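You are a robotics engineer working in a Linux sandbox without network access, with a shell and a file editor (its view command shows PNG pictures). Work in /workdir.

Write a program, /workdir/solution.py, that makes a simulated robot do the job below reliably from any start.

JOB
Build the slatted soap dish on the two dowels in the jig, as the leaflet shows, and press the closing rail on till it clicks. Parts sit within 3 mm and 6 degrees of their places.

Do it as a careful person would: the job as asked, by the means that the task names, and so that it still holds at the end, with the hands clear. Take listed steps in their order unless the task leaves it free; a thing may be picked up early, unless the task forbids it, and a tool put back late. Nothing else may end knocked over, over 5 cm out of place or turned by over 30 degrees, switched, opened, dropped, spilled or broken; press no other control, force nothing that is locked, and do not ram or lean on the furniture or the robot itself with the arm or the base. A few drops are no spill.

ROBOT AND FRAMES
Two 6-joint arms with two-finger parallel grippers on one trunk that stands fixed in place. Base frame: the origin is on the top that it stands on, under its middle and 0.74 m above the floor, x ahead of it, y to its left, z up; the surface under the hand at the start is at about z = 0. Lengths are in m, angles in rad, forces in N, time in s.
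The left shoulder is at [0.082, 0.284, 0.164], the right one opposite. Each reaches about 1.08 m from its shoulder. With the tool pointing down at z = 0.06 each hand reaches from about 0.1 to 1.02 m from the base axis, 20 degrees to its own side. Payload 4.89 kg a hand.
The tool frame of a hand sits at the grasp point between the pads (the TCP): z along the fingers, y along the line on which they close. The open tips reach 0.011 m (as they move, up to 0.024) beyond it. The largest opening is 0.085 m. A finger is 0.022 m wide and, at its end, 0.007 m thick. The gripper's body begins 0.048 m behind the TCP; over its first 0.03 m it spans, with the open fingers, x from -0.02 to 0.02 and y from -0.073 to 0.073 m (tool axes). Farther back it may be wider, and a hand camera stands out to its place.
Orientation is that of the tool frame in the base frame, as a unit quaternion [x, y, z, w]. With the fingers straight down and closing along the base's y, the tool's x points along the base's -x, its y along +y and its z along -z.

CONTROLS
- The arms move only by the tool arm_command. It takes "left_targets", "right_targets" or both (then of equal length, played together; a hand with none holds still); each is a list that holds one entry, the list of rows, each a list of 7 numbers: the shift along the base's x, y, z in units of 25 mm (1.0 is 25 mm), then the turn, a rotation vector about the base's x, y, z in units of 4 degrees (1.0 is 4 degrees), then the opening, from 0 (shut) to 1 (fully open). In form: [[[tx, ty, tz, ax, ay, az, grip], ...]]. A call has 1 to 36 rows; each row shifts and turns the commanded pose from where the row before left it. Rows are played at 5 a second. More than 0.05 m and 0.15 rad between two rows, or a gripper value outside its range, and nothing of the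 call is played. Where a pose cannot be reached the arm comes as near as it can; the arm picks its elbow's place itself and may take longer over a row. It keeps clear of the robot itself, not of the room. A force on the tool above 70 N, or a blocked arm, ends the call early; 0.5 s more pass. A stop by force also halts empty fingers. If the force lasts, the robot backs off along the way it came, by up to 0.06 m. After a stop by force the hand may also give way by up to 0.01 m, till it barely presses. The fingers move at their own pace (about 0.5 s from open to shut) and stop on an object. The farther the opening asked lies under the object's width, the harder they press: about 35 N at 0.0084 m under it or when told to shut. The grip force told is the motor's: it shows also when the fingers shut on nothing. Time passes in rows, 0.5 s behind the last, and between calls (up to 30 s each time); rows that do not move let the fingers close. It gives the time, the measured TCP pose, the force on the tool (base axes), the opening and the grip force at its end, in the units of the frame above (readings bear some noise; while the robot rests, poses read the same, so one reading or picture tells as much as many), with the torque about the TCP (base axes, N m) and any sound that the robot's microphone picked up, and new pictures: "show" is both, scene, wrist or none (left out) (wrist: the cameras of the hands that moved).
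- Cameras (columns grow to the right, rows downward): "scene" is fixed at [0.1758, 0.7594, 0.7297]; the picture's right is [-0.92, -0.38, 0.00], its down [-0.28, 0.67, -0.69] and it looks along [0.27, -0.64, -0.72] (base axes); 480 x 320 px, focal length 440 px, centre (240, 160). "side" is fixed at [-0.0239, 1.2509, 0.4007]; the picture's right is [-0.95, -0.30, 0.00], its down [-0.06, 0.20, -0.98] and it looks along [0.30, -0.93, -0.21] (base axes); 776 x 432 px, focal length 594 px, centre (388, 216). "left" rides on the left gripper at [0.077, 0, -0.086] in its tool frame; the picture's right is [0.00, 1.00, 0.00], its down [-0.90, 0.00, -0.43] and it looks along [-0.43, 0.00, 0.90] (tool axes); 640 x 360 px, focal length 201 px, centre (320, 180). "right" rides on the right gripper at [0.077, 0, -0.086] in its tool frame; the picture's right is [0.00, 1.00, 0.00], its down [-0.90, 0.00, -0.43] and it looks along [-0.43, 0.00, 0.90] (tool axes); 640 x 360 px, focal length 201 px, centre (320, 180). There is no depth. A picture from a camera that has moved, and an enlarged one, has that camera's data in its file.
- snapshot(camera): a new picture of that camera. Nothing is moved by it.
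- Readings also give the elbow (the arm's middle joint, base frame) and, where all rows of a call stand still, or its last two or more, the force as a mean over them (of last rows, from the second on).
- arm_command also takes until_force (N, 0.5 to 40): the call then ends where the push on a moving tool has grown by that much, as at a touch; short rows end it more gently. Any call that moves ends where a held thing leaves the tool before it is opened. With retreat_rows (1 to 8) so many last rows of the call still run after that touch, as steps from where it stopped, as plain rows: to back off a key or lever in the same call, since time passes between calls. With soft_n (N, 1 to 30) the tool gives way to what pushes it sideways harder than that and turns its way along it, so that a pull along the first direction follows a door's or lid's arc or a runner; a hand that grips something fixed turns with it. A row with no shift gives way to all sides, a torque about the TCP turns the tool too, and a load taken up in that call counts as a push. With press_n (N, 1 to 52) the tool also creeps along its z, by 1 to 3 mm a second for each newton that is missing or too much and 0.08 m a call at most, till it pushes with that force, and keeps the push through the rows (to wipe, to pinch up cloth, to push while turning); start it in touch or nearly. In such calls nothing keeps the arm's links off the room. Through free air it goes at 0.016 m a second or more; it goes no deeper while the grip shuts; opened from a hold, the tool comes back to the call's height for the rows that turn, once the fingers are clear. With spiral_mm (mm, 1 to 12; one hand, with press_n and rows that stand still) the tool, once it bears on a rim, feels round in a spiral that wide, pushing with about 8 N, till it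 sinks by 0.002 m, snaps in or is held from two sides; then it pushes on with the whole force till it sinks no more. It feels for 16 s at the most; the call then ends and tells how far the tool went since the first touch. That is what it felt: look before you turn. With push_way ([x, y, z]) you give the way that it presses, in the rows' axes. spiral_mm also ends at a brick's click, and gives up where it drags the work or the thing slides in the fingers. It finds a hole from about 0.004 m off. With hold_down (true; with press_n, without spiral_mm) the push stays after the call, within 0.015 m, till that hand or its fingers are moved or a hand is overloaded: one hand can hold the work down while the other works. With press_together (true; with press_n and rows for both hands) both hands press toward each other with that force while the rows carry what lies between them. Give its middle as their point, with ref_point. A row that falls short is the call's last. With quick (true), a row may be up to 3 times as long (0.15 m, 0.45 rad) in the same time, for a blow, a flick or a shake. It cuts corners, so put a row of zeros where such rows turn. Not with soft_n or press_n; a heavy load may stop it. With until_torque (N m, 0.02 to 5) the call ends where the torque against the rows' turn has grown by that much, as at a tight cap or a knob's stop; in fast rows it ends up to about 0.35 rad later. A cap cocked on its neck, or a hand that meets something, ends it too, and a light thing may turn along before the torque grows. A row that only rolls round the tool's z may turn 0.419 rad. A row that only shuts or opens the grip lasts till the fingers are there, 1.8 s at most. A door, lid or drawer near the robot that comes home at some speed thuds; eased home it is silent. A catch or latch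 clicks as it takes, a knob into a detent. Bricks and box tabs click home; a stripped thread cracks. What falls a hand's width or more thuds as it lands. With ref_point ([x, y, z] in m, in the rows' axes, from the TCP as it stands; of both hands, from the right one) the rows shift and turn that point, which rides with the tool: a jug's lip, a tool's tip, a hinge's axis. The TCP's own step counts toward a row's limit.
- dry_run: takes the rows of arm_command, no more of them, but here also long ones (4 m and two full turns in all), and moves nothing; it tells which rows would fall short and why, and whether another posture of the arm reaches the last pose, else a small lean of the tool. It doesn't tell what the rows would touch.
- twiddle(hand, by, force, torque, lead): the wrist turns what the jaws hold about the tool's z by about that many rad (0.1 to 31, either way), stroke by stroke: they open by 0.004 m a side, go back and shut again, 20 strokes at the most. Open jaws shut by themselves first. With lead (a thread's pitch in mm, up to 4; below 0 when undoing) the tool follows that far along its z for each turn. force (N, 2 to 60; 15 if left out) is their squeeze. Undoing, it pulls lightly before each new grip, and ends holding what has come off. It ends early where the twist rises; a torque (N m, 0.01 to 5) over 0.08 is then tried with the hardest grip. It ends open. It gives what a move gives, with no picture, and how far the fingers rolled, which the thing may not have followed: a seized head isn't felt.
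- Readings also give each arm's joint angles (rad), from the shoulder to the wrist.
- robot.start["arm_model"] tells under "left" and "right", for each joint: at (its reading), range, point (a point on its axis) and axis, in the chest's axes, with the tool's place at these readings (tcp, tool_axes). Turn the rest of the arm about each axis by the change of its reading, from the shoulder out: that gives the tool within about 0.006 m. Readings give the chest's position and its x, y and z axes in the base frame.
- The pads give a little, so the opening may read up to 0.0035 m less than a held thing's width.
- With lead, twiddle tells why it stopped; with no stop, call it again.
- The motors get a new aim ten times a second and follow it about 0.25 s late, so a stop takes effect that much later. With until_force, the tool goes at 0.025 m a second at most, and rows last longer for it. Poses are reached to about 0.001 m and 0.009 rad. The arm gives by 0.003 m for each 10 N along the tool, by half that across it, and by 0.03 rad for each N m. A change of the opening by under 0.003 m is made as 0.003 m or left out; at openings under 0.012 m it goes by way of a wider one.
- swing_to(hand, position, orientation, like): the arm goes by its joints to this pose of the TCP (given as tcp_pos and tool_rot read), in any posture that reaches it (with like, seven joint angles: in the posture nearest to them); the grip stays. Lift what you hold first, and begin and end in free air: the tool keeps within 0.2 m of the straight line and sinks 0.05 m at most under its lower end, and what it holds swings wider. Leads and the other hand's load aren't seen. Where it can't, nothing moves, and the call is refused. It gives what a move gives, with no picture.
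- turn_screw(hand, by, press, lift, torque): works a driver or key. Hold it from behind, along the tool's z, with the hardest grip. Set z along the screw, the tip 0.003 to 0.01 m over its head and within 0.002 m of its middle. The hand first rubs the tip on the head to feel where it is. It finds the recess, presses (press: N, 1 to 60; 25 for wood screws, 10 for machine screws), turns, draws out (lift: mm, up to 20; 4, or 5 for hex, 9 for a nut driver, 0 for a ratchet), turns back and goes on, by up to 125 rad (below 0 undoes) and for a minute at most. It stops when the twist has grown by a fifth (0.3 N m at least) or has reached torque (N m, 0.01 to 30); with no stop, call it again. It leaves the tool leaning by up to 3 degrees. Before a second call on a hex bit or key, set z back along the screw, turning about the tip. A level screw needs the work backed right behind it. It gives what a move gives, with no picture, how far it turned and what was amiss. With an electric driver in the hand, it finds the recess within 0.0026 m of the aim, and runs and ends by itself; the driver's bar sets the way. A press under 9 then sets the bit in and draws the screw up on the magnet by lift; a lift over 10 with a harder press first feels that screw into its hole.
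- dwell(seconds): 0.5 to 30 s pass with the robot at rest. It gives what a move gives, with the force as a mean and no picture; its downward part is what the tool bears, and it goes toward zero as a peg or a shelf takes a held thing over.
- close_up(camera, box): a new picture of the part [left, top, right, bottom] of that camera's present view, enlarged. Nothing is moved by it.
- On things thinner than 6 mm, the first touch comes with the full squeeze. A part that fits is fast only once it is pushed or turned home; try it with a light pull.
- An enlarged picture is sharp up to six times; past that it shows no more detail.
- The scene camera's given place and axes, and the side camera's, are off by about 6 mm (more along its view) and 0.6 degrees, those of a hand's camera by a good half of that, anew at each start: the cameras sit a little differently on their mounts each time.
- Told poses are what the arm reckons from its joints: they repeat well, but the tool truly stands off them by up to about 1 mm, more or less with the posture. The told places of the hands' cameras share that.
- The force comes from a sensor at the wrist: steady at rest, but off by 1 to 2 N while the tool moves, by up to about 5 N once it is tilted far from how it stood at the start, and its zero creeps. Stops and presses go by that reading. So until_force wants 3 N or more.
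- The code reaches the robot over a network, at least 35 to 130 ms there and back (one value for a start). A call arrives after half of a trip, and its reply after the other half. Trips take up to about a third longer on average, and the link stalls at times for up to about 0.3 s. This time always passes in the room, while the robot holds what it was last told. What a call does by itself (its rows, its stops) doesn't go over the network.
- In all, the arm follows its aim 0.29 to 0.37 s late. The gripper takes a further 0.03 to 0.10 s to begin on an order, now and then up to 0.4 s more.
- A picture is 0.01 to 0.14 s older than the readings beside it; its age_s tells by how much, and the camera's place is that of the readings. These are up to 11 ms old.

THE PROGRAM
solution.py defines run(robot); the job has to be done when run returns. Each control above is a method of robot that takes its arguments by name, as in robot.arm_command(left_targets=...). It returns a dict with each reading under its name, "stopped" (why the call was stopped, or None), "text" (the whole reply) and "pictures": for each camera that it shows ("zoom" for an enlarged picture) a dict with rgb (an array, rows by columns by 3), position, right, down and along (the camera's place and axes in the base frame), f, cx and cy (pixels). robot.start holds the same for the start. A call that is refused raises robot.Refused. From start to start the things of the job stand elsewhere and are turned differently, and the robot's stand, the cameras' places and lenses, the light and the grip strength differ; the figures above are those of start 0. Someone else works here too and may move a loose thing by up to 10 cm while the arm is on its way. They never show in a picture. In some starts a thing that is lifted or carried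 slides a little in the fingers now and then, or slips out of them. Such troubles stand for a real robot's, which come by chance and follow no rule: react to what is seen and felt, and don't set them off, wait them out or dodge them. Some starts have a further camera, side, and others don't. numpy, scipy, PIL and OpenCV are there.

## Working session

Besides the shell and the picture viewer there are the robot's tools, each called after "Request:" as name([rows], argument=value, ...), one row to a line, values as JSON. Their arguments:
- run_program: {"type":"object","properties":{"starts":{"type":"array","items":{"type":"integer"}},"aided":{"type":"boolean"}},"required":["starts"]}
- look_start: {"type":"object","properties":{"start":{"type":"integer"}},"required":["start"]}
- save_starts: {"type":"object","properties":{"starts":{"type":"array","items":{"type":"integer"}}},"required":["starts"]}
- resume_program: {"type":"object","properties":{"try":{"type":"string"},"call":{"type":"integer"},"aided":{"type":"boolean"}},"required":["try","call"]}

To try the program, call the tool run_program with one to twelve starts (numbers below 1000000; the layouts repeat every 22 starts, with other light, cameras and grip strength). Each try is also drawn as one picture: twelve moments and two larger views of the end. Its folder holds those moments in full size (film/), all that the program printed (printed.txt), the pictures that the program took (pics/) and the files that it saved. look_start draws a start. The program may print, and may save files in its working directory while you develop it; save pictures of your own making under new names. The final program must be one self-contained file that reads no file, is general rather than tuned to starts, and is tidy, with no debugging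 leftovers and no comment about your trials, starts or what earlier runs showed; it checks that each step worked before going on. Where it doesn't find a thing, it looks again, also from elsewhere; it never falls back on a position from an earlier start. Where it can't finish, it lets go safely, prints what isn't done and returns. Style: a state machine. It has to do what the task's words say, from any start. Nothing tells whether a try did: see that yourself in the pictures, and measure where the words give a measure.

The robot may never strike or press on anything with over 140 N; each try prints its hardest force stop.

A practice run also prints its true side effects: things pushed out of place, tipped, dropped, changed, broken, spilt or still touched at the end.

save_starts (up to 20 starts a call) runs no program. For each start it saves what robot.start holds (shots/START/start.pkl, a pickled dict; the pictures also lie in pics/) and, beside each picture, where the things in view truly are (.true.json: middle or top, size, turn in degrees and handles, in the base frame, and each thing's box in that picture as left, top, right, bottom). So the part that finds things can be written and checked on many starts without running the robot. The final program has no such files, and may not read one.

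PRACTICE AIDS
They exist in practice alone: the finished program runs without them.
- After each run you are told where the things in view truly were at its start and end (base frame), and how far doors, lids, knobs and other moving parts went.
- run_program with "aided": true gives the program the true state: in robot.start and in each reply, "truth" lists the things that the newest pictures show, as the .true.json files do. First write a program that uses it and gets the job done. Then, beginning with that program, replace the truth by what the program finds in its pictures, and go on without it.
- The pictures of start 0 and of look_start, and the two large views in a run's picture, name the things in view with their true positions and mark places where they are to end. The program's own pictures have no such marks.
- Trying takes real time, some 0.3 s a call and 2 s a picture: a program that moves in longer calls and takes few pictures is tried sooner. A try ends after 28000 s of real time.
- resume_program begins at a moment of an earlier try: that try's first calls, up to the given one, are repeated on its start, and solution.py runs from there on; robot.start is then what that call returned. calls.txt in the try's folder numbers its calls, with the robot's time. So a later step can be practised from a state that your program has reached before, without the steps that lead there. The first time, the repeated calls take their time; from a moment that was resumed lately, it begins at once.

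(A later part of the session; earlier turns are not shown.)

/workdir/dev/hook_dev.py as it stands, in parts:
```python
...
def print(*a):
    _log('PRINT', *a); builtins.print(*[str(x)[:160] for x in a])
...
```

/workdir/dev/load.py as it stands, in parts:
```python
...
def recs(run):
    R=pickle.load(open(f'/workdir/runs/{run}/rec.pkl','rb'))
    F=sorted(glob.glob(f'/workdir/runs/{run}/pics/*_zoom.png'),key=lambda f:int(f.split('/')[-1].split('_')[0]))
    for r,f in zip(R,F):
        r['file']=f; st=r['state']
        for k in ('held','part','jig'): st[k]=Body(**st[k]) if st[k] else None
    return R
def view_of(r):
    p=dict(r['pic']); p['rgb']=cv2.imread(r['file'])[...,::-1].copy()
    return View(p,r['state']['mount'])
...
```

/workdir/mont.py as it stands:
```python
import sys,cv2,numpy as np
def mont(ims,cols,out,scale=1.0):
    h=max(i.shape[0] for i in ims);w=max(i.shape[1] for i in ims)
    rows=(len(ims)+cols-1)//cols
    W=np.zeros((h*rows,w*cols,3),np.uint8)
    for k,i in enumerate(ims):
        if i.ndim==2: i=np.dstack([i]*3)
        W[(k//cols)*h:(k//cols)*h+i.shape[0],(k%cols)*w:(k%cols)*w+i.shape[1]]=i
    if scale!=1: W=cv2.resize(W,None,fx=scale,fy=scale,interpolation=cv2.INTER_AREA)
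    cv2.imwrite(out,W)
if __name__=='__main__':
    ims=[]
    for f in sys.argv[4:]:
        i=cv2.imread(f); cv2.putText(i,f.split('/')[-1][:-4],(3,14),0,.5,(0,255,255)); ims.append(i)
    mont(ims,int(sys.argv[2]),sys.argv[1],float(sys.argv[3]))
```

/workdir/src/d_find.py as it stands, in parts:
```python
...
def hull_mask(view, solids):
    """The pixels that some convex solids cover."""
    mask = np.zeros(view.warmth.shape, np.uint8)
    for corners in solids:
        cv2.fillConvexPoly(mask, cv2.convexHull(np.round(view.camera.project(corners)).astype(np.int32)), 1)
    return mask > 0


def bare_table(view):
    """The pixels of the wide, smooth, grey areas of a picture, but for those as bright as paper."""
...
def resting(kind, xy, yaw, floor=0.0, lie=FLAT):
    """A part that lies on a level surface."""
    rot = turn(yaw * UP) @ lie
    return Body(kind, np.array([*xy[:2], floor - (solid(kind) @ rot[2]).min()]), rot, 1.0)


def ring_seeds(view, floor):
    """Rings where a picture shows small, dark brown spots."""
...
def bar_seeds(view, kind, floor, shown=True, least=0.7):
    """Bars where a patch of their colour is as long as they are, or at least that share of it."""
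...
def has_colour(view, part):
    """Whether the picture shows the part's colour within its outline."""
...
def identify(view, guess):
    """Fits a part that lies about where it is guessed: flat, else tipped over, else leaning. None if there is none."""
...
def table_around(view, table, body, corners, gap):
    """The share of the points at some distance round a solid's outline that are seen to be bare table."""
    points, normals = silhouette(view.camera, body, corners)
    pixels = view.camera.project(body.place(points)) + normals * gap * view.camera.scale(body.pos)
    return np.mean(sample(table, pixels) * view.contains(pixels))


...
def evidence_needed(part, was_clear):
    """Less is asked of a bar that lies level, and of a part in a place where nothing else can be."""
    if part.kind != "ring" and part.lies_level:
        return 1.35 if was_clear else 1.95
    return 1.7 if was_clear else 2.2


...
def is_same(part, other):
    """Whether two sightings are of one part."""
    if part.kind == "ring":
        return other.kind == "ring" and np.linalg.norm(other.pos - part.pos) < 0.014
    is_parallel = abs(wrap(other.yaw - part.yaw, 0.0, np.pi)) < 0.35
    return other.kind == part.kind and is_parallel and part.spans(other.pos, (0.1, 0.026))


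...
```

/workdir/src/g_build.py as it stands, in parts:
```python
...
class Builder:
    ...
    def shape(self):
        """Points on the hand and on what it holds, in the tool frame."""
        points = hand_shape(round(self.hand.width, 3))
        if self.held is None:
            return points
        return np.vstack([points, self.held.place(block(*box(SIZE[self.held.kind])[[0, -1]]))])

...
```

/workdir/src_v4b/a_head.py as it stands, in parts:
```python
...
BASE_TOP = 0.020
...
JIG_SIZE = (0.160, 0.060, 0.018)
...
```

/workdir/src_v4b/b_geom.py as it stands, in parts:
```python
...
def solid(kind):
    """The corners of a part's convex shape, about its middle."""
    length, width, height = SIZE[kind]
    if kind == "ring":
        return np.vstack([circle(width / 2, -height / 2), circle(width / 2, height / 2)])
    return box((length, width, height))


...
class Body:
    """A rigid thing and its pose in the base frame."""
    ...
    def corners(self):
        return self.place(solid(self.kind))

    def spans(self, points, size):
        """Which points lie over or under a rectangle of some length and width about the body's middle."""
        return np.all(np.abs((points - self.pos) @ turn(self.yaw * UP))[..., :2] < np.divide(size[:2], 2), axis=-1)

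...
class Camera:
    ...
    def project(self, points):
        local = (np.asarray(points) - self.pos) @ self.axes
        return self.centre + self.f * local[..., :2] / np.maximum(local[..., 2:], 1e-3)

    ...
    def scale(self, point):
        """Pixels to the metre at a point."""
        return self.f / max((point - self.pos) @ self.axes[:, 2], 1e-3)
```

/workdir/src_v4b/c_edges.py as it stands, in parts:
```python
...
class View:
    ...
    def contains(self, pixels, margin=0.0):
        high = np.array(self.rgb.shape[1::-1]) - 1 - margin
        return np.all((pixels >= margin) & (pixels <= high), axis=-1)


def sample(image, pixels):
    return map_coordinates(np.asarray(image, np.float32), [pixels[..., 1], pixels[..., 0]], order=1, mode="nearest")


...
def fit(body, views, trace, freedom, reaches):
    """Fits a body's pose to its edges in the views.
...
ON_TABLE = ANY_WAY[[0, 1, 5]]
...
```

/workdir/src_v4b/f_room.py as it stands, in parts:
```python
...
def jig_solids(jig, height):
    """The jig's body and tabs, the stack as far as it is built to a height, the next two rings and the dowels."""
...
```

```bash
cd /workdir; cat src/g_build.py
```

```text
# ---------------------------------------------------------------- the job

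class State(Enum):
    MAKE_ROOM = auto()
    SURVEY = auto()
    MEASURE_JIG = auto()
    SEARCH_JIG = auto()
    CHOOSE = auto()
    APPROACH = auto()
    DRAG = auto()
    PICK_UP = auto()
    SET_DOWN = auto()
    TIP_OVER = auto()
    AIM = auto()
    THREAD = auto()
    TAMP = auto()
    INSPECT = auto()
    PRESS = auto()
    RECOVER = auto()
    FINISH = auto()
    DONE = auto()


SURVEY_POSES = [Pose(np.array([0.335, 0.12, 0.31]), 0.0, 0.58), Pose(np.array([0.38, 0.12, 0.32]), 0.0, 0.28),
                Pose(np.array([0.43, 0.12, 0.33]), 0.0, -0.06)]
SURVEY_FRAMES = [(40, 15, 360, 195), (280, 15, 600, 195)]
SURVEY_SHIFTS = [(0, 0, 0), (0, -0.13, -0.02), (0.03, 0.13, -0.02), (0.02, -0.3, 0.03)]
# Views of the jig (degrees): the hand's yaw and pitch, and the slant of the line of sight.
JIG_VIEWS = [(90, 0, 8), (0, 30, -5), (0, -15, 38), (0, 0, 20),
             (-45, 10, 10), (-150, 0, 12), (-90, 25, -12), (-90, 0, 8)]
# Where a part is tried on the dowels, about the place where it is thought to fit.
SEARCH_SHIFTS = [np.zeros(3)] + [0.0013 * heading(np.radians(way)) for way in (0, 180, 90, 270, 45, 225, 135, 315)]
CRAMP_COST = (np.inf, 3, 1, 0.3, 0)
REACH_RESERVE = 0.006
RING_TINT = 0.25
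MAX_ATTEMPTS = 24


class Builder:
    """Picks up the parts in the leaflet's order with the left hand and threads them onto the dowels."""

    def __init__(self, robot):
        self.robot = robot
        self.hand = Hand(robot, "left")
        self.room = Room()
        self.parts = []
        self.jig = None
        self.jig_measured = False
        self.step = 0
        self.pressed = False
        self.attempts = 0
        self.surveys = 0
        self.tried = []
        self.grasp = None
        self.held = None
        self.held_width = 0.0
        self.way_out = []

    def run(self):
        state = State.MAKE_ROOM
        while state is not State.DONE:
            try:
                state = getattr(self, state.name.lower())()
            except (Setback, self.robot.Refused) as setback:
                print(f"{state.name.lower()}, part {self.step + 1}: {setback}")
                self.attempts += 1
                state = State.DONE if state is State.FINISH else State.RECOVER

    # What is to be built.

    @property
    def kind(self):
        return LEAFLET_ORDER[self.step]

    @property
    def seat(self):
        return self.seat_of(self.step)

    def seat_of(self, step):
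        """The part of a step where it belongs."""
        kind, (layer, place) = LEAFLET_ORDER[step], divmod(step, 3)
        below = layer * (SIZE["ring"][2] + SIZE["slat"][2]) + (SIZE["ring"][2] if kind != "ring" else 0.0)
        along = (-DOWEL_OFFSET, DOWEL_OFFSET, 0.0)[place]
        return Body(kind, self.jig.place([along, 0.0, below + SIZE[kind][2] / 2]), self.jig.rot, 1.0)

    @property
    def rings(self):
        """The places of the present layer's two rings."""
        return [self.seat_of(self.step // 3 * 3 + place) for place in (0, 1)]

    def fixtures(self):
        return jig_solids(self.jig, self.rings[0].bottom)

    def seated_pose(self):
        """The pose of the tool that puts the held part in its place."""
        seat = self.seat
        pose = Pose(seat.pos)
        if seat.kind != "ring":
            pose.yaw = seat.yaw
            pose.yaw += wrap(seat.yaw - replace(self.held, rot=pose.rot @ self.held.rot).yaw, 0.0, np.pi)
        return pose.shifted(-pose.rot @ self.held.pos)

    # What lies on the table.

    def furnish_without(self, part):
        self.room.furnish(self.fixtures() + [other.corners() for other in self.parts if other is not part])

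    def is_by_jig(self, part):
        return self.jig.spans(part.corners(), np.add(JIG_SIZE, 0.06)).any()

    def forget(self, part):
        self.parts = [other for other in self.parts if other is not part]

    def expect(self, part, shift=0.0):
        """Notes that a part should now lie flat on the table, shifted from where it was."""
        self.forget(part)
        self.parts.append(resting(part.kind, part.pos + shift, part.yaw))

    # The hand.

    def is_holding(self):
        return self.held is not None and self.hand.width > self.held_width - 0.003

    def check_grip(self):
        if not self.is_holding():
            raise Setback(f"the {self.kind} has slipped out")

    def shape(self):
        """Points on the hand and on what it holds, in the tool frame."""
        points = hand_shape(round(self.hand.width, 3))
        if self.held is None:
            return points
        return np.vstack([points, self.held.place(block(*box(SIZE[self.held.kind])[[0, -1]]))])

    def way_to(self, goal):
        return self.room.way(self.hand.pose, goal, self.shape())

    def travel(self, goal):
        self.hand.move(*self.way_to(goal))

    def leave_table(self):
        """Goes back up to travel height the way the hand came down."""
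        way, self.way_out = self.way_out, []
        if way:
            self.hand.move(*way)
        elif self.hand.pos[2] < TRAVEL_Z - 0.005:
            self.hand.move(self.hand.pose.at_height(TRAVEL_Z))

    def let_go(self):
        self.hand.set_opening(self.grasp.opening)
        self.held = None

    def see_held(self, reaches):
        """Fits the held part in a new picture, starting from where it is thought to sit in the fingers."""
        hand = self.hand
        view = hand.look(hand.into_base_frame(self.held).corners(), 0.008)
        part = hand.into_base_frame(self.held)

        def between_pads(points):
            return np.abs((points - hand.pos) @ hand.rot[:, 1] - self.held.pos[1]) < 0.0062

        def trace(view, body, reach):
            return trace_part(view, body, reach, between_pads if part.kind == "ring" else None)

        seen = fit(part, [view], trace, ON_TABLE[:2] if part.kind == "ring" else UPRIGHT, reaches)
        if part.kind != "ring":
            pivoted = fit(part, [view], trace, [*UPRIGHT, [0, 0, 0, *(0.1 * hand.rot[:, 1])]], (0.007, *reaches))
            if pivoted.slopes and pivoted.support > seen.support + 0.08:
                seen = pivoted
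        return hand.into_tool_frame(seen)

    # The states.

    def make_room(self):
        """Puts the right hand out of the way."""
        other = Hand(self.robot, "right")
        other.move(other.pose.at_height(0.38), Pose(np.array([0.35, -0.7, 0.38]), -0.8))
        return State.SURVEY

    def survey(self):
        """Looks the table over for the parts that are still needed, from elsewhere each time one is missing."""
        if self.surveys >= len(SURVEY_SHIFTS):
            print(f"no {self.kind if self.jig_measured else 'jig'} can be found or reached")
            return State.FINISH
        self.surveys += 1
        views = []
        for pose in SURVEY_POSES:
            self.travel(pose.shifted(SURVEY_SHIFTS[self.surveys - 1]))
            views += [self.hand.picture(frame) for frame in SURVEY_FRAMES]
        tables = [bare_table(view) for view in views]
        if not self.jig_measured:
            self.jig = most_borne_out([jig for view, table in zip(views, tables) for jig in find_jigs(view, table)])
            if self.jig is None:
                return State.SURVEY
        parts = [part for view, table in zip(views, tables)
                 for part in find_parts(view, table, self.room.is_clear, self.fixtures()[2:])]
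        self.parts = [part for part in distinct(parts) if not self.jig.spans(part.pos, JIG_SIZE)]
        self.room.note(views, tables, self.fixtures() + [part.corners() for part in self.parts])
        self.furnish_without(None)
        if not self.jig_measured:
            return State.MEASURE_JIG
        found = sum(part.kind == self.kind and not self.is_by_jig(part) for part in self.parts)
        return State.SEARCH_JIG if found < LEAFLET_ORDER[self.step:].count(self.kind) else State.CHOOSE

    def measure_jig(self):
        """Views the jig from several sides, which gives both its pose and how the camera sits on the hand."""
        hand, jig = self.hand, self.jig
        views = []
        for yaw, pitch, slant in np.radians(JIG_VIEWS):
            pose = Pose(jig.pos + 0.04 * UP, yaw, pitch)
            pose = pose.shifted(0.2 * (np.cos(slant) * UP - np.sin(slant) * heading(yaw)) - pose.rot @ CAMERA_AT)
            pose = pose.at_height(max(pose.pos[2], TRAVEL_Z))
            if self.room.clearance(pose.place(self.shape())):
                self.travel(pose)
                views.append(hand.look(jig.place(frame_corners()), 0.006))
        mount, jig = calibrate(views, jig)
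        if jig.support < 0.7:
            raise Setback("the views of the jig do not agree")
        jig.pos[2] = BASE_TOP
        hand.mount, self.jig, self.jig_measured = mount, jig, True
        self.travel(SURVEY_POSES[0])
        self.room, self.surveys = Room(), 0
        return State.SURVEY

    def search_jig(self):
        """Looks straight down on the jig for a part that has fallen onto it."""
        strays = []
        for along in (-0.05, 0.05):
            pose = Pose(self.jig.place([along, 0.0, 0.25]), 0.0, 0.44)
            self.travel(pose.shifted(-pose.rot @ CAMERA_AT))
            view = self.hand.look(self.jig.place(box(JIG_SIZE)), 0.02 if self.kind == "ring" else 0.09)
            strays += find_strays(view, self.kind, self.jig, self.fixtures()[2])
        self.parts = distinct(self.parts + strays)
        return State.CHOOSE

    def choose(self):
        """Finds the easiest grasp on any part of the kind that comes next; one that lies by the jig goes first."""
        if self.attempts > MAX_ATTEMPTS:
            return State.FINISH
        start = self.hand.pose
        options = []
        for part in (part for part in self.parts if part.kind == self.kind):
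            self.furnish_without(part)
            tried = [old for old in self.tried if np.linalg.norm(old.part.pos - part.pos) < 0.015]
            effort = 3 * (1 - part.support) + 2 * np.linalg.norm(part.pos - self.jig.pos) + 2 * len(tried)
            if len(tried) < 4 and self.is_by_jig(part):
                effort -= 20
            for grasp in grasps_on(part):
                cost = effort + grasp.awkwardness + CRAMP_COST[self.room.clearance(grasp.needs())]
                cost += 5 * sum(abs(wrap(old.yaw - grasp.yaw)) < 0.5 and old.pitch == grasp.pitch for old in tried)
                options.append((cost + 0.2 * abs(grasp.pose.yaw - start.yaw), grasp))
        for grasp in cheapest(options):
            self.furnish_without(grasp.part)
            gate, *way = way_in(grasp.pose)
            if self.hand.can_reach([*self.way_to(gate), *way, grasp.pose.shifted(-REACH_RESERVE * UP)]):
                self.grasp = grasp
                self.tried.append(grasp)
                self.attempts += 1
                return State.APPROACH
        return State.SURVEY

    def approach(self):
        """Goes to the part and looks whether it still lies there, and as it was thought to."""
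        hand, plan = self.hand, self.grasp
        gate, *way = way_in(plan.pose)
        hand.opening = plan.opening
        self.travel(gate)
        if way:
            self.way_out = [gate]
            hand.move(*way)
        part = identify(hand.look(plan.part.corners(), 0.025), plan.part)
        if part is None:
            print(f"the {self.kind} is not where it was seen")
            self.leave_table()
            return State.SURVEY
        self.forget(plan.part)
        self.parts.append(part)
        self.grasp = plan.following(part)
        lies_alike = (part.is_tipped, part.slopes) == (plan.part.is_tipped, plan.part.slopes)
        if lies_alike and abs(self.grasp.yaw - plan.yaw) < 0.15 and self.room.clearance(self.grasp.needs()):
            return State.DRAG if isinstance(plan, Drag) else State.PICK_UP
        self.tried.pop()
        self.leave_table()
        return State.CHOOSE

    def drag(self):
        """Bears lightly on a part with the shut fingertips and draws it into the open."""
        hand, drag = self.hand, self.grasp
        hand.move(drag.pose.shifted(0.012 * UP))
        if not hand.feel(-0.018 * UP, 3, 0.001):
            raise Setback(f"the fingertips find no {self.kind}")
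        hand.play([hand.row()] * 3 + [hand.row(drag.pull / 10)] * 10, press_n=7)
        self.expect(drag.part, drag.pull)
        self.leave_table()
        return State.CHOOSE

    def pick_up(self):
        """Takes the part as low down as the fingers get, checks its width and sees how it sits between them."""
        hand, grasp = self.hand, self.grasp
        pose = grasp.pose
        self.way_out = way_in(pose)[::-1]
        hand.move(pose.shifted((grasp.part.top - grasp.part.bottom + 0.010) * UP))
        if hand.feel(pose.pos - hand.pos, 6):
            grasp = self.grasp = grasp.following(grasp.part.raised(hand.pos[2] - pose.pos[2] + 0.002))
        hand.set_opening(0.0)
        if not (grasp.width - 0.0035 if grasp.is_square else 0.005) < hand.width < grasp.width + 0.002:
            hand.set_opening(max(grasp.opening, hand.width + 0.008))
            raise Setback(f"the fingers did not close on the {self.kind}")
        self.forget(grasp.part)
        self.held, self.held_width = hand.into_tool_frame(grasp.part), hand.width
        self.held.pos[1] = 0.0
        if grasp.is_square:
            self.held = self.see_held((0.004, 0.002, 0.001, 0.0005))
            if self.held.support < 0.5:
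                self.let_go()
                raise Setback(f"the {self.kind} does not sit squarely in the fingers")
        self.tried.pop()
        self.leave_table()
        self.surveys = 0
        return State.AIM if grasp.is_square and not self.held.slopes else State.SET_DOWN

    def free_spot(self, pitch):
        """A pose in which the held part lies on the open table; where it was taken if there is no other."""
        start, shape = self.hand.pose, self.shape()
        self.furnish_without(None)
        spots = GRID[::10, ::10].reshape(-1, 2)
        spots = spots[self.room.is_clear(spots) & (np.linalg.norm(spots - self.jig.pos[:2], axis=1) < 0.3)
                      & (np.linalg.norm(spots - ARM_BASE[:2], axis=1) > 0.31) & (np.linalg.norm(spots, axis=1) > 0.2)]
        options = []
        for yaw in start.yaw + np.array([0, -0.6, 0.6, -1.2, 1.2]):
            turned = Pose(np.zeros(3), yaw, pitch)
            points, middle = turned.place(shape), turned.place(self.held.pos)
            for spot in spots:
                pose = turned.shifted([*(spot - middle[:2]), -points[:, 2].min()])
                cost = CRAMP_COST[self.room.clearance(points + pose.pos)]
                options.append((cost + 4 * np.linalg.norm(pose.pos - start.pos) + 0.3 * abs(yaw - start.yaw), pose))
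        for pose in filter(is_within_range, cheapest(options, 400)):
            part = resting(self.kind, pose.place(self.held.pos), replace(self.held, rot=pose.rot @ self.held.rot).yaw)
            is_open = any(self.room.clearance(grasp.needs()) > 2 for grasp in grasps_on(part) if grasp.is_square)
            if is_open and self.hand.can_reach([*self.way_to(pose.at_height(TRAVEL_Z + 0.01)), pose]):
                return pose
        return self.grasp.pose

    def set_down(self):
        """Lays the held part on a free spot, from where it can be taken squarely; a ring is turned upright."""
        hand, grasp = self.hand, self.grasp
        is_held_by_rim = self.kind == "ring" and grasp.part.is_tipped and self.held_width > 0.013
        pose = self.free_spot(grasp.pitch + (1.0 if is_held_by_rim and grasp.pitch < 0.2 else 0.0))
        above = pose.at_height(TRAVEL_Z + 0.01)
        self.travel(above)
        self.way_out = [above]
        hand.move(pose.shifted(0.025 * UP))
        hand.feel(pose.pos - hand.pos, 4, 0.003)
        part = hand.into_base_frame(self.held)
        self.let_go()
        if self.kind != "ring" and part.is_tipped:
            self.grasp = replace(grasp, part=part)
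            return State.TIP_OVER
        self.expect(part)
        self.leave_table()
        return State.CHOOSE

    def tip_over(self):
        """Pushes the bar that stands on its edge between the open fingers over onto its face."""
        hand, bar = self.hand, self.grasp.part
        _, width, height = SIZE[bar.kind]
        hand.move(hand.pose.shifted((width - 0.006) * UP))
        hand.feel(0.02 * hand.rot[:, 1], 6, 0.003)
        self.expect(bar, (width + height) / 2 * hand.rot[:, 1])
        self.leave_table()
        return State.CHOOSE

    def aim(self):
        """Carries the part to just beside the dowels and looks how it now sits in the fingers."""
        pose = self.seated_pose().at_height(TRAVEL_Z)
        side = np.sign(self.hand.pos[0] - pose.pos[0])
        sightings = []
        for aside in (0.012, 0.05) if self.kind == "ring" else (0.05 * side, -0.05 * side):
            self.travel(pose.shifted([aside, 0, 0]))
            self.check_grip()
            sightings.append(self.see_held((0.003, 0.002, 0.001, 0.0005)))
            if sightings[-1].support > 0.6:
                break
        seen = max(sightings, key=lambda sighting: sighting.support)
        if seen.support > 0.45:
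            shift, self.held = np.linalg.norm(seen.pos - self.held.pos), seen
            if shift < (0.0006 if self.kind == "ring" else 0.0045) and not seen.slopes:
                return State.THREAD
        print(f"the {self.kind} has slid in the fingers")
        return State.SET_DOWN

    def thread(self):
        """Feels the part onto the dowels, carries it down as far as the hand can go and lets go."""
        hand = self.hand
        seated, axis = self.seated_pose(), self.jig.rot[:, 2]
        touching = seated.shifted((DOWEL_TOP - self.seat.bottom) * axis)
        hand.move(touching.at_height(TRAVEL_Z))
        for shift in SEARCH_SHIFTS:
            self.check_grip()
            hand.settle(touching.pos + 0.005 * axis + shift, touching.rot)
            met = hand.feel((touching.pos[2] - 0.005 - hand.pos[2]) * axis, 3.5, 0.0005)
            if not met or hand.pos[2] < touching.pos[2] - 0.003:
                break
            hand.move(hand.pose.shifted(0.005 * axis))
        else:
            raise Setback(f"the {self.kind} does not go onto the dowels")
        if self.kind != "rail":
            lowest = max(seated.pos[2], DOWEL_TOP - PALM + 0.004 if self.kind == "ring" else 0.0)
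            hand.feel((lowest - hand.pos[2]) * axis, 8)
        self.let_go()
        self.leave_table()
        return State.INSPECT if self.kind == "ring" else State.TAMP

    def tamp(self):
        """Pushes a bar down with the shut fingertips and feels how high it lies; if too high, it is taken off again."""
        hand, seat = self.hand, self.seat
        home = seat.top + TIP_REACH
        above = Pose(seat.pos, seat.yaw).at_height(max(home + 0.02, TRAVEL_Z))
        hand.move(above)
        hand.set_opening(0.0)
        hand.feel((home - 0.010 - hand.pos[2]) * UP, 8, 0.003)
        gap = hand.pos[2] - home
        if abs(gap) < 0.004 and self.kind == "rail":
            return State.PRESS
        hand.move(above)
        hand.set_opening(0.03)
        if abs(gap) < 0.004:
            return State.INSPECT
        if gap < 0:
            print(f"the fingertips find no {self.kind} in its place")
            return State.SURVEY
        print(f"the {self.kind} does not go down to its place")
        self.parts = distinct(self.parts + [seat.raised(gap)])
        return State.CHOOSE

    def inspect(self):
        """Looks whether the part is on the dowels: a ring shows in its place, a slat hides the two rings under it."""
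        hand, seat = self.hand, self.seat
        pose = Pose(seat.pos, 0.0 if self.kind == "ring" else seat.yaw).at_height(TRAVEL_Z)
        if np.linalg.norm(pose.pos - hand.pos) > 0.015 or abs(pose.yaw - hand.pose.yaw) > 0.2:
            self.travel(pose)
        view = hand.look(seat.corners(), 0.02)
        if self.kind == "ring":
            is_there = 0.03 < tint_at(view, seat) < RING_TINT
        else:
            is_there = all(tint_at(view, ring) > RING_TINT for ring in self.rings)
        if not is_there:
            print(f"the {self.kind} is not on the dowels")
            return State.SURVEY
        self.step, self.attempts = self.step + 1, 0
        return State.CHOOSE

    def press(self):
        """Presses the closing rail on, harder each time, till it has clicked and lies at its proper height."""
        hand = self.hand
        for force in (25, 38, 50):
            hand.play([hand.row()] * 10, press_n=force)
            self.pressed = hand.heard_click and hand.pos[2] < self.seat.top + TIP_REACH + 0.0025
            if self.pressed:
                return State.FINISH
        print("the rail does not click home")
        hand.move(hand.pose.at_height(TRAVEL_Z + 0.02))
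        return State.SURVEY

    def recover(self):
        """Gets the hand up and empty after a setback."""
        hand = self.hand
        if self.attempts > MAX_ATTEMPTS + 3:
            return State.FINISH
        hand.set_opening(hand.opening)
        if self.is_holding():
            self.leave_table()
            return State.SET_DOWN
        self.held = None
        hand.set_opening(max(hand.opening, 0.03))
        is_at_seat = self.jig_measured and np.linalg.norm((hand.pos - self.seat.pos)[:2]) < 0.02
        self.leave_table()
        if not is_at_seat:
            return State.SURVEY
        return State.INSPECT if self.kind == "ring" else State.TAMP

    def finish(self):
        """Tells what is not done, and leaves the hands empty and clear."""
        hand = self.hand
        if self.pressed:
            print("the soap dish is built")
        else:
            print(f"not done: {', '.join(LEAFLET_ORDER[self.step:])} not fixed on the dowels")
        if self.is_holding():
            hand.feel(-hand.pos[2] * UP, 5)
            self.let_go()
        self.leave_table()
        hand.move(hand.pose.at_height(max(hand.pos[2], 0.25)))
        return State.DONE


def run(robot):
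    Builder(robot).run()
```

```bash
cd /workdir; cat dev/load.py dev/t_map.py dev/t_first.py dev/ed.py dev/hook_dev.py dev/lg.sh; ls dev; ls runs/030_start158 runs/030_start158/pics | head -60
```

```text
import pickle,glob,time,sys
sys.path.insert(0,'/workdir')
from mont import mont
for _f in sorted(glob.glob('/workdir/src/[a-y]_*.py')): exec(compile(open(_f).read(),_f,'exec'))
np.set_printoptions(precision=2,suppress=True,linewidth=150)
def recs(run):
    R=pickle.load(open(f'/workdir/runs/{run}/rec.pkl','rb'))
    F=sorted(glob.glob(f'/workdir/runs/{run}/pics/*_zoom.png'),key=lambda f:int(f.split('/')[-1].split('_')[0]))
    for r,f in zip(R,F):
        r['file']=f; st=r['state']
        for k in ('held','part','jig'): st[k]=Body(**st[k]) if st[k] else None
    return R
def view_of(r):
    p=dict(r['pic']); p['rgb']=cv2.imread(r['file'])[...,::-1].copy()
    return View(p,r['state']['mount'])
def hand_of(r):
    class Rb: start=r['read']
    h=Hand(Rb,'left'); h.mount=r['state']['mount']
    p=r['pic']; h.rot=Rotation.from_matrix(np.column_stack([p['right'],p['down'],p['along']])@CAMERA_AXES.T).as_matrix(); h.pos=p['position']-h.rot@CAMERA_AT
    return h
def draw(r,v,bodies=(),edges=None,text=''):
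    im=cv2.imread(r['file'])
    for b,c in zip(bodies,[(0,255,0),(255,0,255),(255,255,0)]*20):
        if b is None: continue
        px=v.camera.project(b.corners()); cv2.polylines(im,[np.round(px[hull_of(px)]*16).astype(np.int32)],True,c,1,cv2.LINE_AA,4)
    if edges is not None:
        for f,c in zip(edges.found,edges.clear): cv2.circle(im,tuple(int(x) for x in np.round(f)),1,(0,255,255) if c else (0,0,255),-1)
    cv2.putText(im,text,(3,14),0,.5,(0,255,255)); return im
exec(open('dev/load.py').read())
def replay(run, upto=99):
    R=recs(run); room=Room(); i=0; out=[]
    while i<len(R) and len(out)<upto:
        st=R[i]['state']
        if st['name']=='survey' and st['jig'] is not None and st['mount'].any():
            V=[view_of(r) for r in R[i:i+6]]; T=[bare_table(v) for v in V]; jig=st['jig']
            fx=jig_solids(jig,BASE_TOP+st['step']//3*0.018)
            P=[p for v,t in zip(V,T) for p in find_parts(v,t,room.is_clear,fx[2:])]
            P=[p for p in distinct(P) if not jig.spans(p.pos,JIG_SIZE)]
            room.note(V,T,fx+[p.corners() for p in P]); out.append((i,room.hills.copy(),P,jig,room.clear.copy())); i+=6
        else: i+=1
    return R,out
def pic(h,P=(),text=''):
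    im=cv2.applyColorMap(np.clip(h/0.28*255,0,255).astype(np.uint8),cv2.COLORMAP_JET); im[h<0]=255
    for p in P: cv2.fillConvexPoly(im,cv2.convexHull(np.column_stack(cells(p.corners()))),(0,0,0))
    im=np.ascontiguousarray(im[::-1]); cv2.putText(im,text,(3,24),0,.8,(255,255,255),2); return im
if __name__=='__main__' and len(sys.argv)>1:
    R,out=replay(sys.argv[1]); pickle.dump([(i,h,[p.__dict__ for p in P],c) for i,h,P,j,c in out],open('/tmp/maps.pkl','wb'))
    ims=[pic(h,P,str(i)) for i,h,P,j,c in [out[0]]+out[-3:]]
    mont(ims,4,'/tmp/m.png',.56)
    i,h,P,j,c=out[-1]; print([(p.kind,np.round(p.pos*1e3),p.support) for p in P])
    mont([draw(r,view_of(r),P) for r in (R[i+4],R[i-8+5])],2,'/tmp/m2.png',1)
    a=cv2.imread('/tmp/m.png'); b=cv2.imread('/tmp/m2.png'); w=max(a.shape[1],b.shape[1])
    cv2.imwrite('/tmp/m.png',np.vstack([np.pad(x,((0,0),(0,w-x.shape[1]),(0,0))) for x in (a,b)]))
# caches the first calibrated survey of each layout
exec(open('dev/t_map.py').read().split("if __name__")[0])
import os
C={}
for d in sorted(glob.glob('runs/02[01]_*')):
    run=os.path.basename(d)
    try:
        R,out=replay(run,1); i,h,P,j,c=out[0]
    except Exception as e: print(run,e); continue
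    C[run]=([p.__dict__ for p in P],j.__dict__,h); print(run,len(P),flush=True)
pickle.dump(C,open('/tmp/first.pkl','wb'))
def sub(f,a,b,cnt=1):
    f='/workdir/src/'+f; s=open(f).read(); assert a in s,(f,a); open(f,'w').write(s.replace(a,b,cnt))
def between(f,a,b,new):
    f='/workdir/src/'+f; s=open(f).read(); i=s.index(a); j=s.index(b,i) if b else len(s); open(f,'w').write(s[:i]+new+s[j:])


# ---- dev hooks (not part of the final program)
import builtins, pickle, traceback, time as _time
_LOG = open('log.txt', 'w'); _REC = []
def _log(*a):
    builtins.print(*a, file=_LOG, flush=True)
def print(*a):
    _log('PRINT', *a); builtins.print(*[str(x)[:160] for x in a])
np.set_printoptions(precision=2, suppress=True, linewidth=200)
def _b(p):
    return None if p is None else '%s %s yaw %.1f tilt %.1f sup %.2f' % (p.kind, np.round(p.pos * 1e3, 2), np.degrees(p.yaw), np.degrees(np.arccos(min(1, abs(p.rot[2, 2])))), p.support)
class _Spy:
    def __init__(s, robot): s._r = robot; s.start = robot.start; s.Refused = robot.Refused; s.n = 0; s.last = robot.start
    def __getattr__(s, name):
        f = getattr(s._r, name)
        def call(**k):
            r = f(**k); s.n += 1
            if name == 'arm_command':
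                h = 'left' if 'left_targets' in k else 'right'; s.last = r
                extra = {a: b for a, b in k.items() if a not in (h + '_targets', 'show')}
                t = r['text']; snd = [l for l in t.split('\n') if l.startswith('heard')]
                _log('  #%d t%.1f %s n=%d' % (s.n, r['time'], h[0], len(k[h + '_targets'][0])), extra or '', np.array(r[h + '_tcp_pos']) * 1e3, 'F', r[h + '_force'], 'w', r[h + '_grip_width'], (r['stopped'] or '')[:110], snd or '')
            elif name == 'dry_run':
                if not r['text'].startswith('every'): _log('  #%d dry' % s.n, r['text'][:110].replace('\n', ' '))
            elif name == 'close_up':
                p = dict(r['pictures']['zoom']); _log('  #%d pic %d' % (s.n, len(_REC)))
                _REC.append(dict(n=s.n, state=_STATE[0], pic=p, box=k['box'], read={a: b for a, b in s.last.items() if a not in ('pictures', 'truth', 'arm_model')}))
            return r
        return call
_STATE = [None]; _T0 = _time.time()
def _wrap_state(name):
    f = getattr(Builder, name)
    def g(self):
        _STATE[0] = (name, self.step, self.held, self.grasp, self.hand.mount, self.jig)
        _log('==', name, 'step', self.step, 'att', self.attempts)
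        try:
            return f(self)
        finally:
            if name == 'search_jig': [_log('   ', _b(p), 'bottom %.1f' % (p.bottom * 1e3)) for p in self.parts if np.linalg.norm(p.pos - self.jig.pos) < .15]
            if name == 'survey': _log('   jig', _b(self.jig)); [_log('   ', _b(p)) for p in self.parts]
            if name == 'measure_jig': _log('   jig', _b(self.jig), 'mount', self.hand.mount[:3] * 1e3, np.degrees(self.hand.mount[3:]))
            if name in ('choose', 'approach') and self.grasp: _log('   ', type(self.grasp).__name__, _b(self.grasp.part), 'yaw %.0f pitch %.2f off %.3f' % (np.degrees(self.grasp.pose.yaw), self.grasp.pitch, self.grasp.offset))
    setattr(Builder, name, g)
for _s in State:
    if _s is not State.DONE: _wrap_state(_s.name.lower())
_see = Builder.see_held
def _see2(self, *a, **k):
    r = _see(self, *a, **k); _log('    held', _b(self.held), '-> seen', _b(r)); return r
Builder.see_held = _see2
_settle = Hand.settle
def _settle2(self, pos, rot):
    _settle(self, pos, rot); _log('    settle err', (pos - self.pos) * 1e3, np.degrees(turn_between(rot, self.rot)))
Hand.settle = _settle2
_tint = tint_at
def tint_at(view, ring):
    t = _tint(view, ring); _log('    TINT %.3f' % t); return t
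def run(robot):
    b = Builder(_Spy(robot))
    try:
        b.run()
    except Exception:
        print(traceback.format_exc()[-150:]); _log(traceback.format_exc())
    finally:
        _log('END t', b.hand.reading['time'], 'step', b.step, 'pressed', b.pressed, 'real', round(_time.time() - _T0))
        for r in _REC:
            r['pic']['rgb'] = None
            n, st, held, g, mount, jig = r['state']
            d = lambda x: None if x is None else dict(x.__dict__)
            r['state'] = dict(name=n, step=st, held=d(held), part=d(g.part) if g else None, mount=mount, jig=d(jig))
        pickle.dump(_REC, open('rec.pkl', 'wb'))
#!/bin/sh
# compact log: lg.sh run from-pattern count
awk -v p="$2" '$0~p{c=1} c' runs/$1/log.txt | grep -vE "dry|^    (ring|slat|rail) \[.*sup [0-9.]+$|jig jig|settle" | awk '/== (survey|search_jig)/{s=1; print; next} /^==/{s=0} s&&/^  #/&&!/pic/{next} s&&/pic/{printf "p%s ", $3; next} {print}' | sed -E 's/; the commanded.*//; s/stopped in row ([0-9]+) \(left hand\): the force on the tool changed by/STOP\1/; s/  +/ /g' | cut -c1-135 | head -$3
cases.py
e1.py
e2.py
e3.py
e4.py
e5.py
e6.py
e7.py
ed.py
hook_chaos.py
hook_dev.py
hook_path.py
hook_perch.py
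hook_probe.py
lg.sh
lib0.py
load.py
mkres.py
res.sh
t_115.py
t_ab.py
t_ab2.py
t_app.py
t_cal.py
t_cand.py
t_cmp.py
t_col.py
t_con.py
t_cost.py
t_find.py
t_first.py
t_hill.py
t_ins.py
t_m.py
t_map.py
t_near.py
t_pitch.py
t_rep.py
t_s.py
t_shape.py
t_shape2.py
t_shape3.py
t_str.py
t_sur.py
t_tab.py
t_x.py
runs/030_start158:
calls.txt
film
film.png
log.txt
pics
printed.txt
rec.pkl
solution.py

runs/030_start158/pics:
000_left.json
000_left.png
000_right.json
000_right.png
000_scene.json
000_scene.png
000_side.json
000_side.png
004_zoom.json
004_zoom.png
005_zoom.json
005_zoom.png
007_zoom.json
007_zoom.png
008_zoom.json
008_zoom.png
010_zoom.json
010_zoom.png
011_zoom.json
011_zoom.png
014_zoom.json
014_zoom.png
016_zoom.json
016_zoom.png
019_zoom.json
019_zoom.png
021_zoom.json
021_zoom.png
023_zoom.json
023_zoom.png
026_zoom.json
026_zoom.png
028_zoom.json
028_zoom.png
030_zoom.json
030_zoom.png
034_zoom.json
034_zoom.png
035_zoom.json
035_zoom.png
037_zoom.json
037_zoom.png
038_zoom.json
038_zoom.png
040_zoom.json
040_zoom.png
041_zoom.json
041_zoom.png
044_zoom.json
```

```bash
cd /workdir; cat > dev/t_158.py <<'EOF'
exec(open('dev/t_map.py').read().split("if __name__")[0])
run=sys.argv[1]; X=np.array([float(sys.argv[2]),float(sys.argv[3]),5])/1e3
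R=recs(run); ims=[]
for i,r in enumerate(R):
    st=r['state']
    if st['name']!='survey' or not st['mount'].any(): continue
    v=view_of(r); px=v.camera.project(X)
    if not v.contains(px): continue
    t=bare_table(v)
    seeds=[s for s in ring_seeds(v,0.0) if np.linalg.norm(s.pos-X)<0.015]
    g=seeds[0] if seeds else resting('ring',X,0.0)
    p=identify(v,g)
    f=fit(resting('ring',X,0.0),[v],trace_part,ON_TABLE,(0.010,0.007,0.004,0.002,0.001))
    print(i,'px',px.round(),'scale %.0f'%v.camera.scale(X),'seeds',len(seeds),'around seed %.2f'%table_around(v,t,g,solid('ring'),0.010),
      'part',None if p is None else (np.round(p.pos*1e3,1),round(p.support,2),p.is_tipped,'around %.2f'%table_around(v,t,p,solid('ring'),0.010)),'flatfit %.2f'%f.support,has_colour(v,f))
    if len(ims)<8:
        im=cv2.imread(r['file']); im2=im.copy(); im2[t]=(im2[t]*0.6+np.array([0,100,0])).astype(np.uint8)
        c=np.clip(px.astype(int),60,np.array(im.shape[1::-1])-60)
        crop=lambda a:cv2.resize(a[c[1]-60:c[1]+60,c[0]-60:c[0]+60],None,fx=2,fy=2)
        ims+=[crop(im),crop(im2)]
mont(ims,4,'/tmp/m.png',1)
EOF
python3 dev/t_158.py 030_start158 43 58; cat runs/030_start158/printed.txt | head -20
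```

```text
14 px [502. 136.] scale 896 seeds 1 around seed 0.58 part (array([41.9, 56.5,  5. ]), 1.0, np.False_, 'around 0.51') flatfit 1.00 True
15 px [ 22. 136.] scale 896 seeds 1 around seed 0.58 part (array([41.9, 56.5,  5. ]), 1.0, np.False_, 'around 0.51') flatfit 1.00 True
77 px [504. 134.] scale 898 seeds 1 around seed 0.58 part (array([41.9, 56.4,  5. ]), 1.0, np.False_, 'around 0.54') flatfit 1.00 True
78 px [ 23. 134.] scale 897 seeds 1 around seed 0.58 part (array([42.1, 56.3,  5. ]), 1.0, np.False_, 'around 0.53') flatfit 1.00 True
85 px [621. 124.] scale 936 seeds 1 around seed 0.55 part (array([41.1, 57.5,  5. ]), 1.0, np.False_, 'around 0.55') flatfit 1.00 True
86 px [141. 124.] scale 936 seeds 1 around seed 0.57 part (array([41.3, 57.4,  5. ]), 1.0, np.False_, 'around 0.56') flatfit 1.00 True
93 px [379. 101.] scale 925 seeds 1 around seed 0.58 part (array([42.7, 55.2,  5. ]), 1.0, np.False_, 'around 0.50') flatfit 1.00 True
102 px [276. 138.] scale 835 seeds 1 around seed 0.58 part (array([40.4, 59.4,  5. ]), 1.0, np.False_, 'around 0.57') flatfit 1.00 True
no ring can be found or reached
not done: ring, rail not fixed on the dowels
```

View /tmp/m.png

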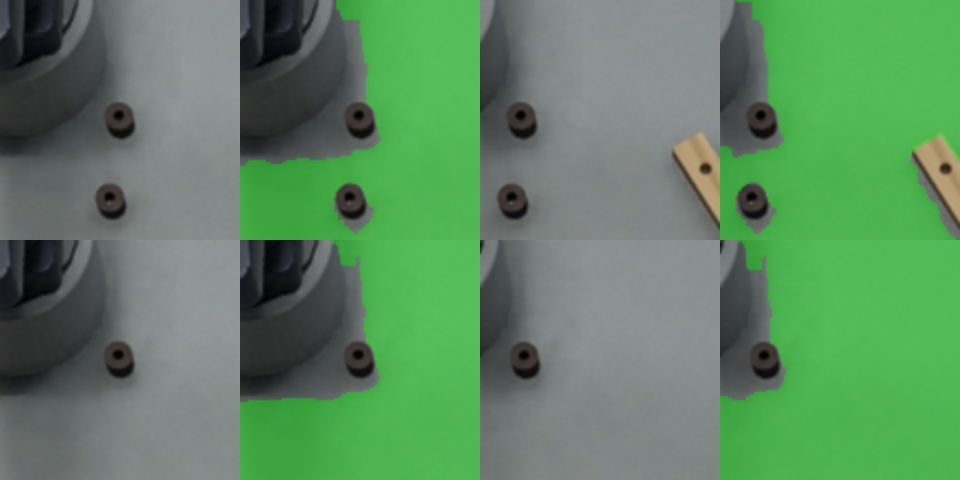

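```bash
cd /workdir; nproc; cat > dev/t_ev.py <<'EOF'
exec(open('dev/load.py').read())
import os, multiprocessing as mp
cv2.setNumThreads(1)
def cands(view, table, built):
    shown = ~hull_mask(view, built)
    seeds = [seed for seed in ring_seeds(view, 0.0) if sample(shown, view.camera.project([seed.pos]))[0]]
    out=[]
    for seed in seeds + bar_seeds(view, "slat", 0.0, shown) + bar_seeds(view, "rail", 0.0, shown):
        part = identify(view, seed) if table_around(view, table, seed, solid(seed.kind), 0.010) > 0.05 else None
        if part is None or not view.contains(view.camera.project(part.corners()), 1).all(): continue
        out.append((part.__dict__, table_around(view, table, part, solid(part.kind), 0.010)))
    return out
def one(run):
    try: R=recs(run)
    except Exception as e: return run,None
    i=0; out=[]
    while i<len(R):
        st=R[i]['state']
        if st['name']=='survey' and st['jig'] is not None and st['mount'].any():
            V=[view_of(r) for r in R[i:i+6]]; T=[bare_table(v) for v in V]; jig=st['jig']
            fx=jig_solids(jig,BASE_TOP+st['step']//3*0.018)
            out.append((i,jig.__dict__,[cands(v,t,fx[2:]) for v,t in zip(V,T)])); i+=6
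            break
        else: i+=1
    return run,out
if __name__=='__main__':
    runs=[os.path.basename(d) for d in sorted(glob.glob('runs/02[0189]_*')+glob.glob('runs/030_*'))]
    with mp.Pool(4) as p: res=p.map(one,runs,1)
    pickle.dump(res,open('/tmp/ev.pkl','wb'))
EOF
time OMP_NUM_THREADS=1 python3 dev/t_ev.py
```

```text
2
real	1m39.739s
user	3m6.392s
sys	0m8.955s
```

```bash
cd /workdir; cat > dev/t_ev2.py <<'EOF'
exec(open('dev/load.py').read())
res=pickle.load(open('/tmp/ev.pkl','rb'))
for run,out in res:
    if not out: continue
    i,jig,C=out[0]; jig=Body(**jig)
    groups=[]
    for vi,c in enumerate(C):
        for d,a in c:
            p=Body(**d)
            if jig.spans(p.pos,JIG_SIZE): continue
            for g in groups:
                if is_same(g[0][0],p): g.append((p,a,vi)); break
            else: groups.append([(p,a,vi)])
    good=0; notes=[]
    for g in groups:
        ev=[1.5*p.support+a-evidence_needed(p,False) for p,a,vi in g]; k=int(np.argmax(ev)); p,a,vi=g[k]
        good+=ev[k]>0
        if ev[k]<0.12 and ev[k]>-0.75: notes.append('%s(%d,%d)%s s%.2f a%.2f m%+.2f n%d'%(p.kind,p.pos[0]*1e3,p.pos[1]*1e3,'' if p.lies_level else 'T',p.support,a,ev[k],len(g)))
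    print(run,int(run.split('start')[1])%22,good,'; '.join(notes))
EOF
python3 dev/t_ev2.py
```

```text
020_start110 0 15 ring(294,-380)T s0.86 a0.51 m-0.39 n1; ring(382,-380)T s0.70 a0.52 m-0.63 n1
020_start111 1 15 ring(295,-380)T s0.86 a0.51 m-0.41 n1; ring(382,-380)T s0.77 a0.50 m-0.55 n1
020_start112 2 15 ring(296,-381)T s0.86 a0.50 m-0.41 n1; ring(384,-380)T s0.74 a0.50 m-0.59 n1; ring(385,-338)T s0.73 a0.40 m-0.70 n2; ring(296,-208)T s0.62 a0.53 m-0.73 n2
020_start113 3 15 ring(244,-333)T s0.72 a0.51 m-0.61 n1; ring(246,-160)T s0.67 a0.58 m-0.62 n1; ring(333,-332)T s0.85 a0.50 m-0.43 n2; rail(333,-265)T s0.78 a0.50 m-0.52 n1; rail(547,502) s0.79 a0.54 m-0.23 n1
020_start115 5 15 ring(50,-136) s0.83 a1.00 m+0.05 n1; ring(442,-179) s0.96 a0.81 m+0.05 n1; rail(493,390)T s0.84 a0.56 m-0.38 n1
020_start123 13 15 ring(297,-208)T s0.67 a0.50 m-0.70 n2; ring(364,172)T s0.75 a0.38 m-0.70 n1
021_start125 15 15 ring(242,-398)T s0.73 a0.39 m-0.72 n1; ring(241,-348)T s0.72 a0.41 m-0.71 n1; rail(551,392) s0.71 a0.59 m-0.30 n1
021_start126 16 15 ring(296,-379)T s0.83 a0.52 m-0.44 n1; ring(383,-379)T s0.78 a0.52 m-0.51 n1
021_start127 17 15 ring(298,-381)T s0.85 a0.54 m-0.39 n1; ring(386,-381)T s0.76 a0.52 m-0.54 n2
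021_start128 18 15 ring(298,-383)T s0.82 a0.50 m-0.47 n1
021_start129 19 14 ring(296,-378)T s0.86 a0.50 m-0.41 n1; ring(383,-378)T s0.73 a0.50 m-0.60 n1; ring(296,-206)T s0.71 a0.50 m-0.64 n2; ring(382,178) s1.00 a0.67 m-0.03 n4
021_start130 20 15 ring(243,-345)T s0.72 a0.40 m-0.72 n1; ring(20,117) s0.62 a0.71 m-0.55 n1; ring(332,-432)T s0.82 a0.50 m-0.47 n2; ring(332,-344)T s0.73 a0.38 m-0.72 n1; rail(543,391)T s0.84 a0.57 m-0.37 n1
021_start131 21 15 ring(296,-379)T s0.86 a0.52 m-0.39 n1; ring(383,-378)T s0.78 a0.52 m-0.51 n1
021_start136 4 15 ring(195,-258)T s0.62 a0.60 m-0.66 n2; ring(43,58) s1.00 a0.74 m+0.04 n2; ring(270,460)T s0.58 a0.69 m-0.64 n1; rail(498,393) s0.74 a0.53 m-0.32 n1
028_start132 0 15 ring(293,-385)T s0.79 a0.51 m-0.51 n1
028_start133 1 15 
028_start134 2 15 ring(298,-381)T s0.85 a0.53 m-0.39 n1; ring(386,-381)T s0.73 a0.50 m-0.60 n1
028_start135 3 15 ring(245,-158)T s0.58 a0.58 m-0.74 n2; ring(331,-331)T s0.85 a0.50 m-0.43 n2; rail(550,493) s0.81 a0.50 m-0.24 n1
028_start137 5 15 ring(191,-259)T s0.62 a0.54 m-0.74 n1; ring(439,-177) s1.00 a0.80 m+0.10 n1; rail(499,391) s0.75 a0.55 m-0.27 n1
028_start138 6 15 ring(195,-257)T s0.71 a0.58 m-0.55 n2; rail(500,393) s0.73 a0.54 m-0.31 n1
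028_start139 7 15 ring(293,-380)T s0.79 a0.52 m-0.51 n1; ring(380,-380)T s0.74 a0.52 m-0.57 n1
028_start140 8 15 ring(112,459)T s0.75 a0.37 m-0.70 n2; ring(423,-438) s0.76 a0.53 m-0.53 n1; ring(419,-397)T s0.84 a0.73 m-0.21 n2; ring(385,-283)T s0.76 a0.48 m-0.58 n2
029_start141 9 15 ring(247,-256)T s0.79 a0.58 m-0.43 n2; ring(334,-430)T s0.83 a0.33 m-0.63 n2; rail(549,394) s0.85 a0.59 m-0.09 n1
029_start142 10 15 ring(243,-345)T s0.72 a0.42 m-0.70 n1; ring(245,-258)T s0.71 a0.58 m-0.56 n2; rail(550,393) s0.70 a0.55 m-0.35 n1
029_start143 11 15 ring(383,-430)T s0.71 a0.50 m-0.63 n1; ring(297,-258)T s0.69 a0.50 m-0.66 n2
029_start144 12 15 ring(244,-211)T s0.62 a0.56 m-0.70 n1; ring(329,-383)T s0.81 a0.52 m-0.46 n1; rail(544,442)T s0.88 a0.57 m-0.32 n1
029_start145 13 15 ring(292,-384)T s0.82 a0.50 m-0.47 n1; ring(380,-384)T s0.78 a0.52 m-0.51 n1; ring(293,-210)T s0.67 a0.50 m-0.70 n2
029_start146 14 15 ring(293,-385)T s0.86 a0.51 m-0.40 n2; ring(381,-385)T s0.82 a0.50 m-0.47 n1; ring(382,-341)T s0.73 a0.41 m-0.70 n2; ring(293,-211)T s0.68 a0.48 m-0.70 n2
029_start147 15 15 ring(242,-389)T s0.69 a0.42 m-0.74 n1; ring(242,-347)T s0.72 a0.40 m-0.72 n1; ring(330,-430)T s0.82 a0.50 m-0.47 n2; rail(549,399) s0.69 a0.58 m-0.34 n1
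030_start148 16 15 ring(299,-381)T s0.86 a0.50 m-0.41 n1; ring(387,-380)T s0.73 a0.50 m-0.60 n1
030_start149 17 15 ring(295,-381)T s0.86 a0.52 m-0.39 n1; ring(382,-381)T s0.81 a0.50 m-0.49 n1; ring(295,-208)T s0.67 a0.50 m-0.70 n2
030_start150 18 15 ring(293,-380)T s0.86 a0.52 m-0.39 n1; ring(379,147) s1.00 a0.75 m+0.05 n4
030_start151 19 14 ring(295,-381)T s0.85 a0.50 m-0.42 n1; ring(382,-381)T s0.73 a0.50 m-0.60 n1; ring(378,176) s1.00 a0.67 m-0.03 n4
030_start152 20 15 ring(243,-421)T s0.70 a0.42 m-0.73 n1; ring(240,-389)T s0.73 a0.41 m-0.69 n1; ring(239,-346)T s0.80 a0.40 m-0.60 n2; ring(243,-258)T s0.67 a0.54 m-0.66 n2; ring(328,-431)T s0.81 a0.34 m-0.63 n1; ring(554,330)T s0.71 a0.52 m-0.62 n1; rail(544,393)T s0.86 a0.57 m-0.33 n1
030_start153 21 15 ring(294,-380)T s0.82 a0.50 m-0.46 n1; ring(381,-380)T s0.77 a0.50 m-0.55 n1; ring(295,-208)T s0.71 a0.50 m-0.64 n2
030_start158 4 14 ring(195,-260)T s0.62 a0.58 m-0.68 n2; ring(41,56) s1.00 a0.51 m-0.19 n2; rail(496,391) s0.72 a0.52 m-0.34 n1
```

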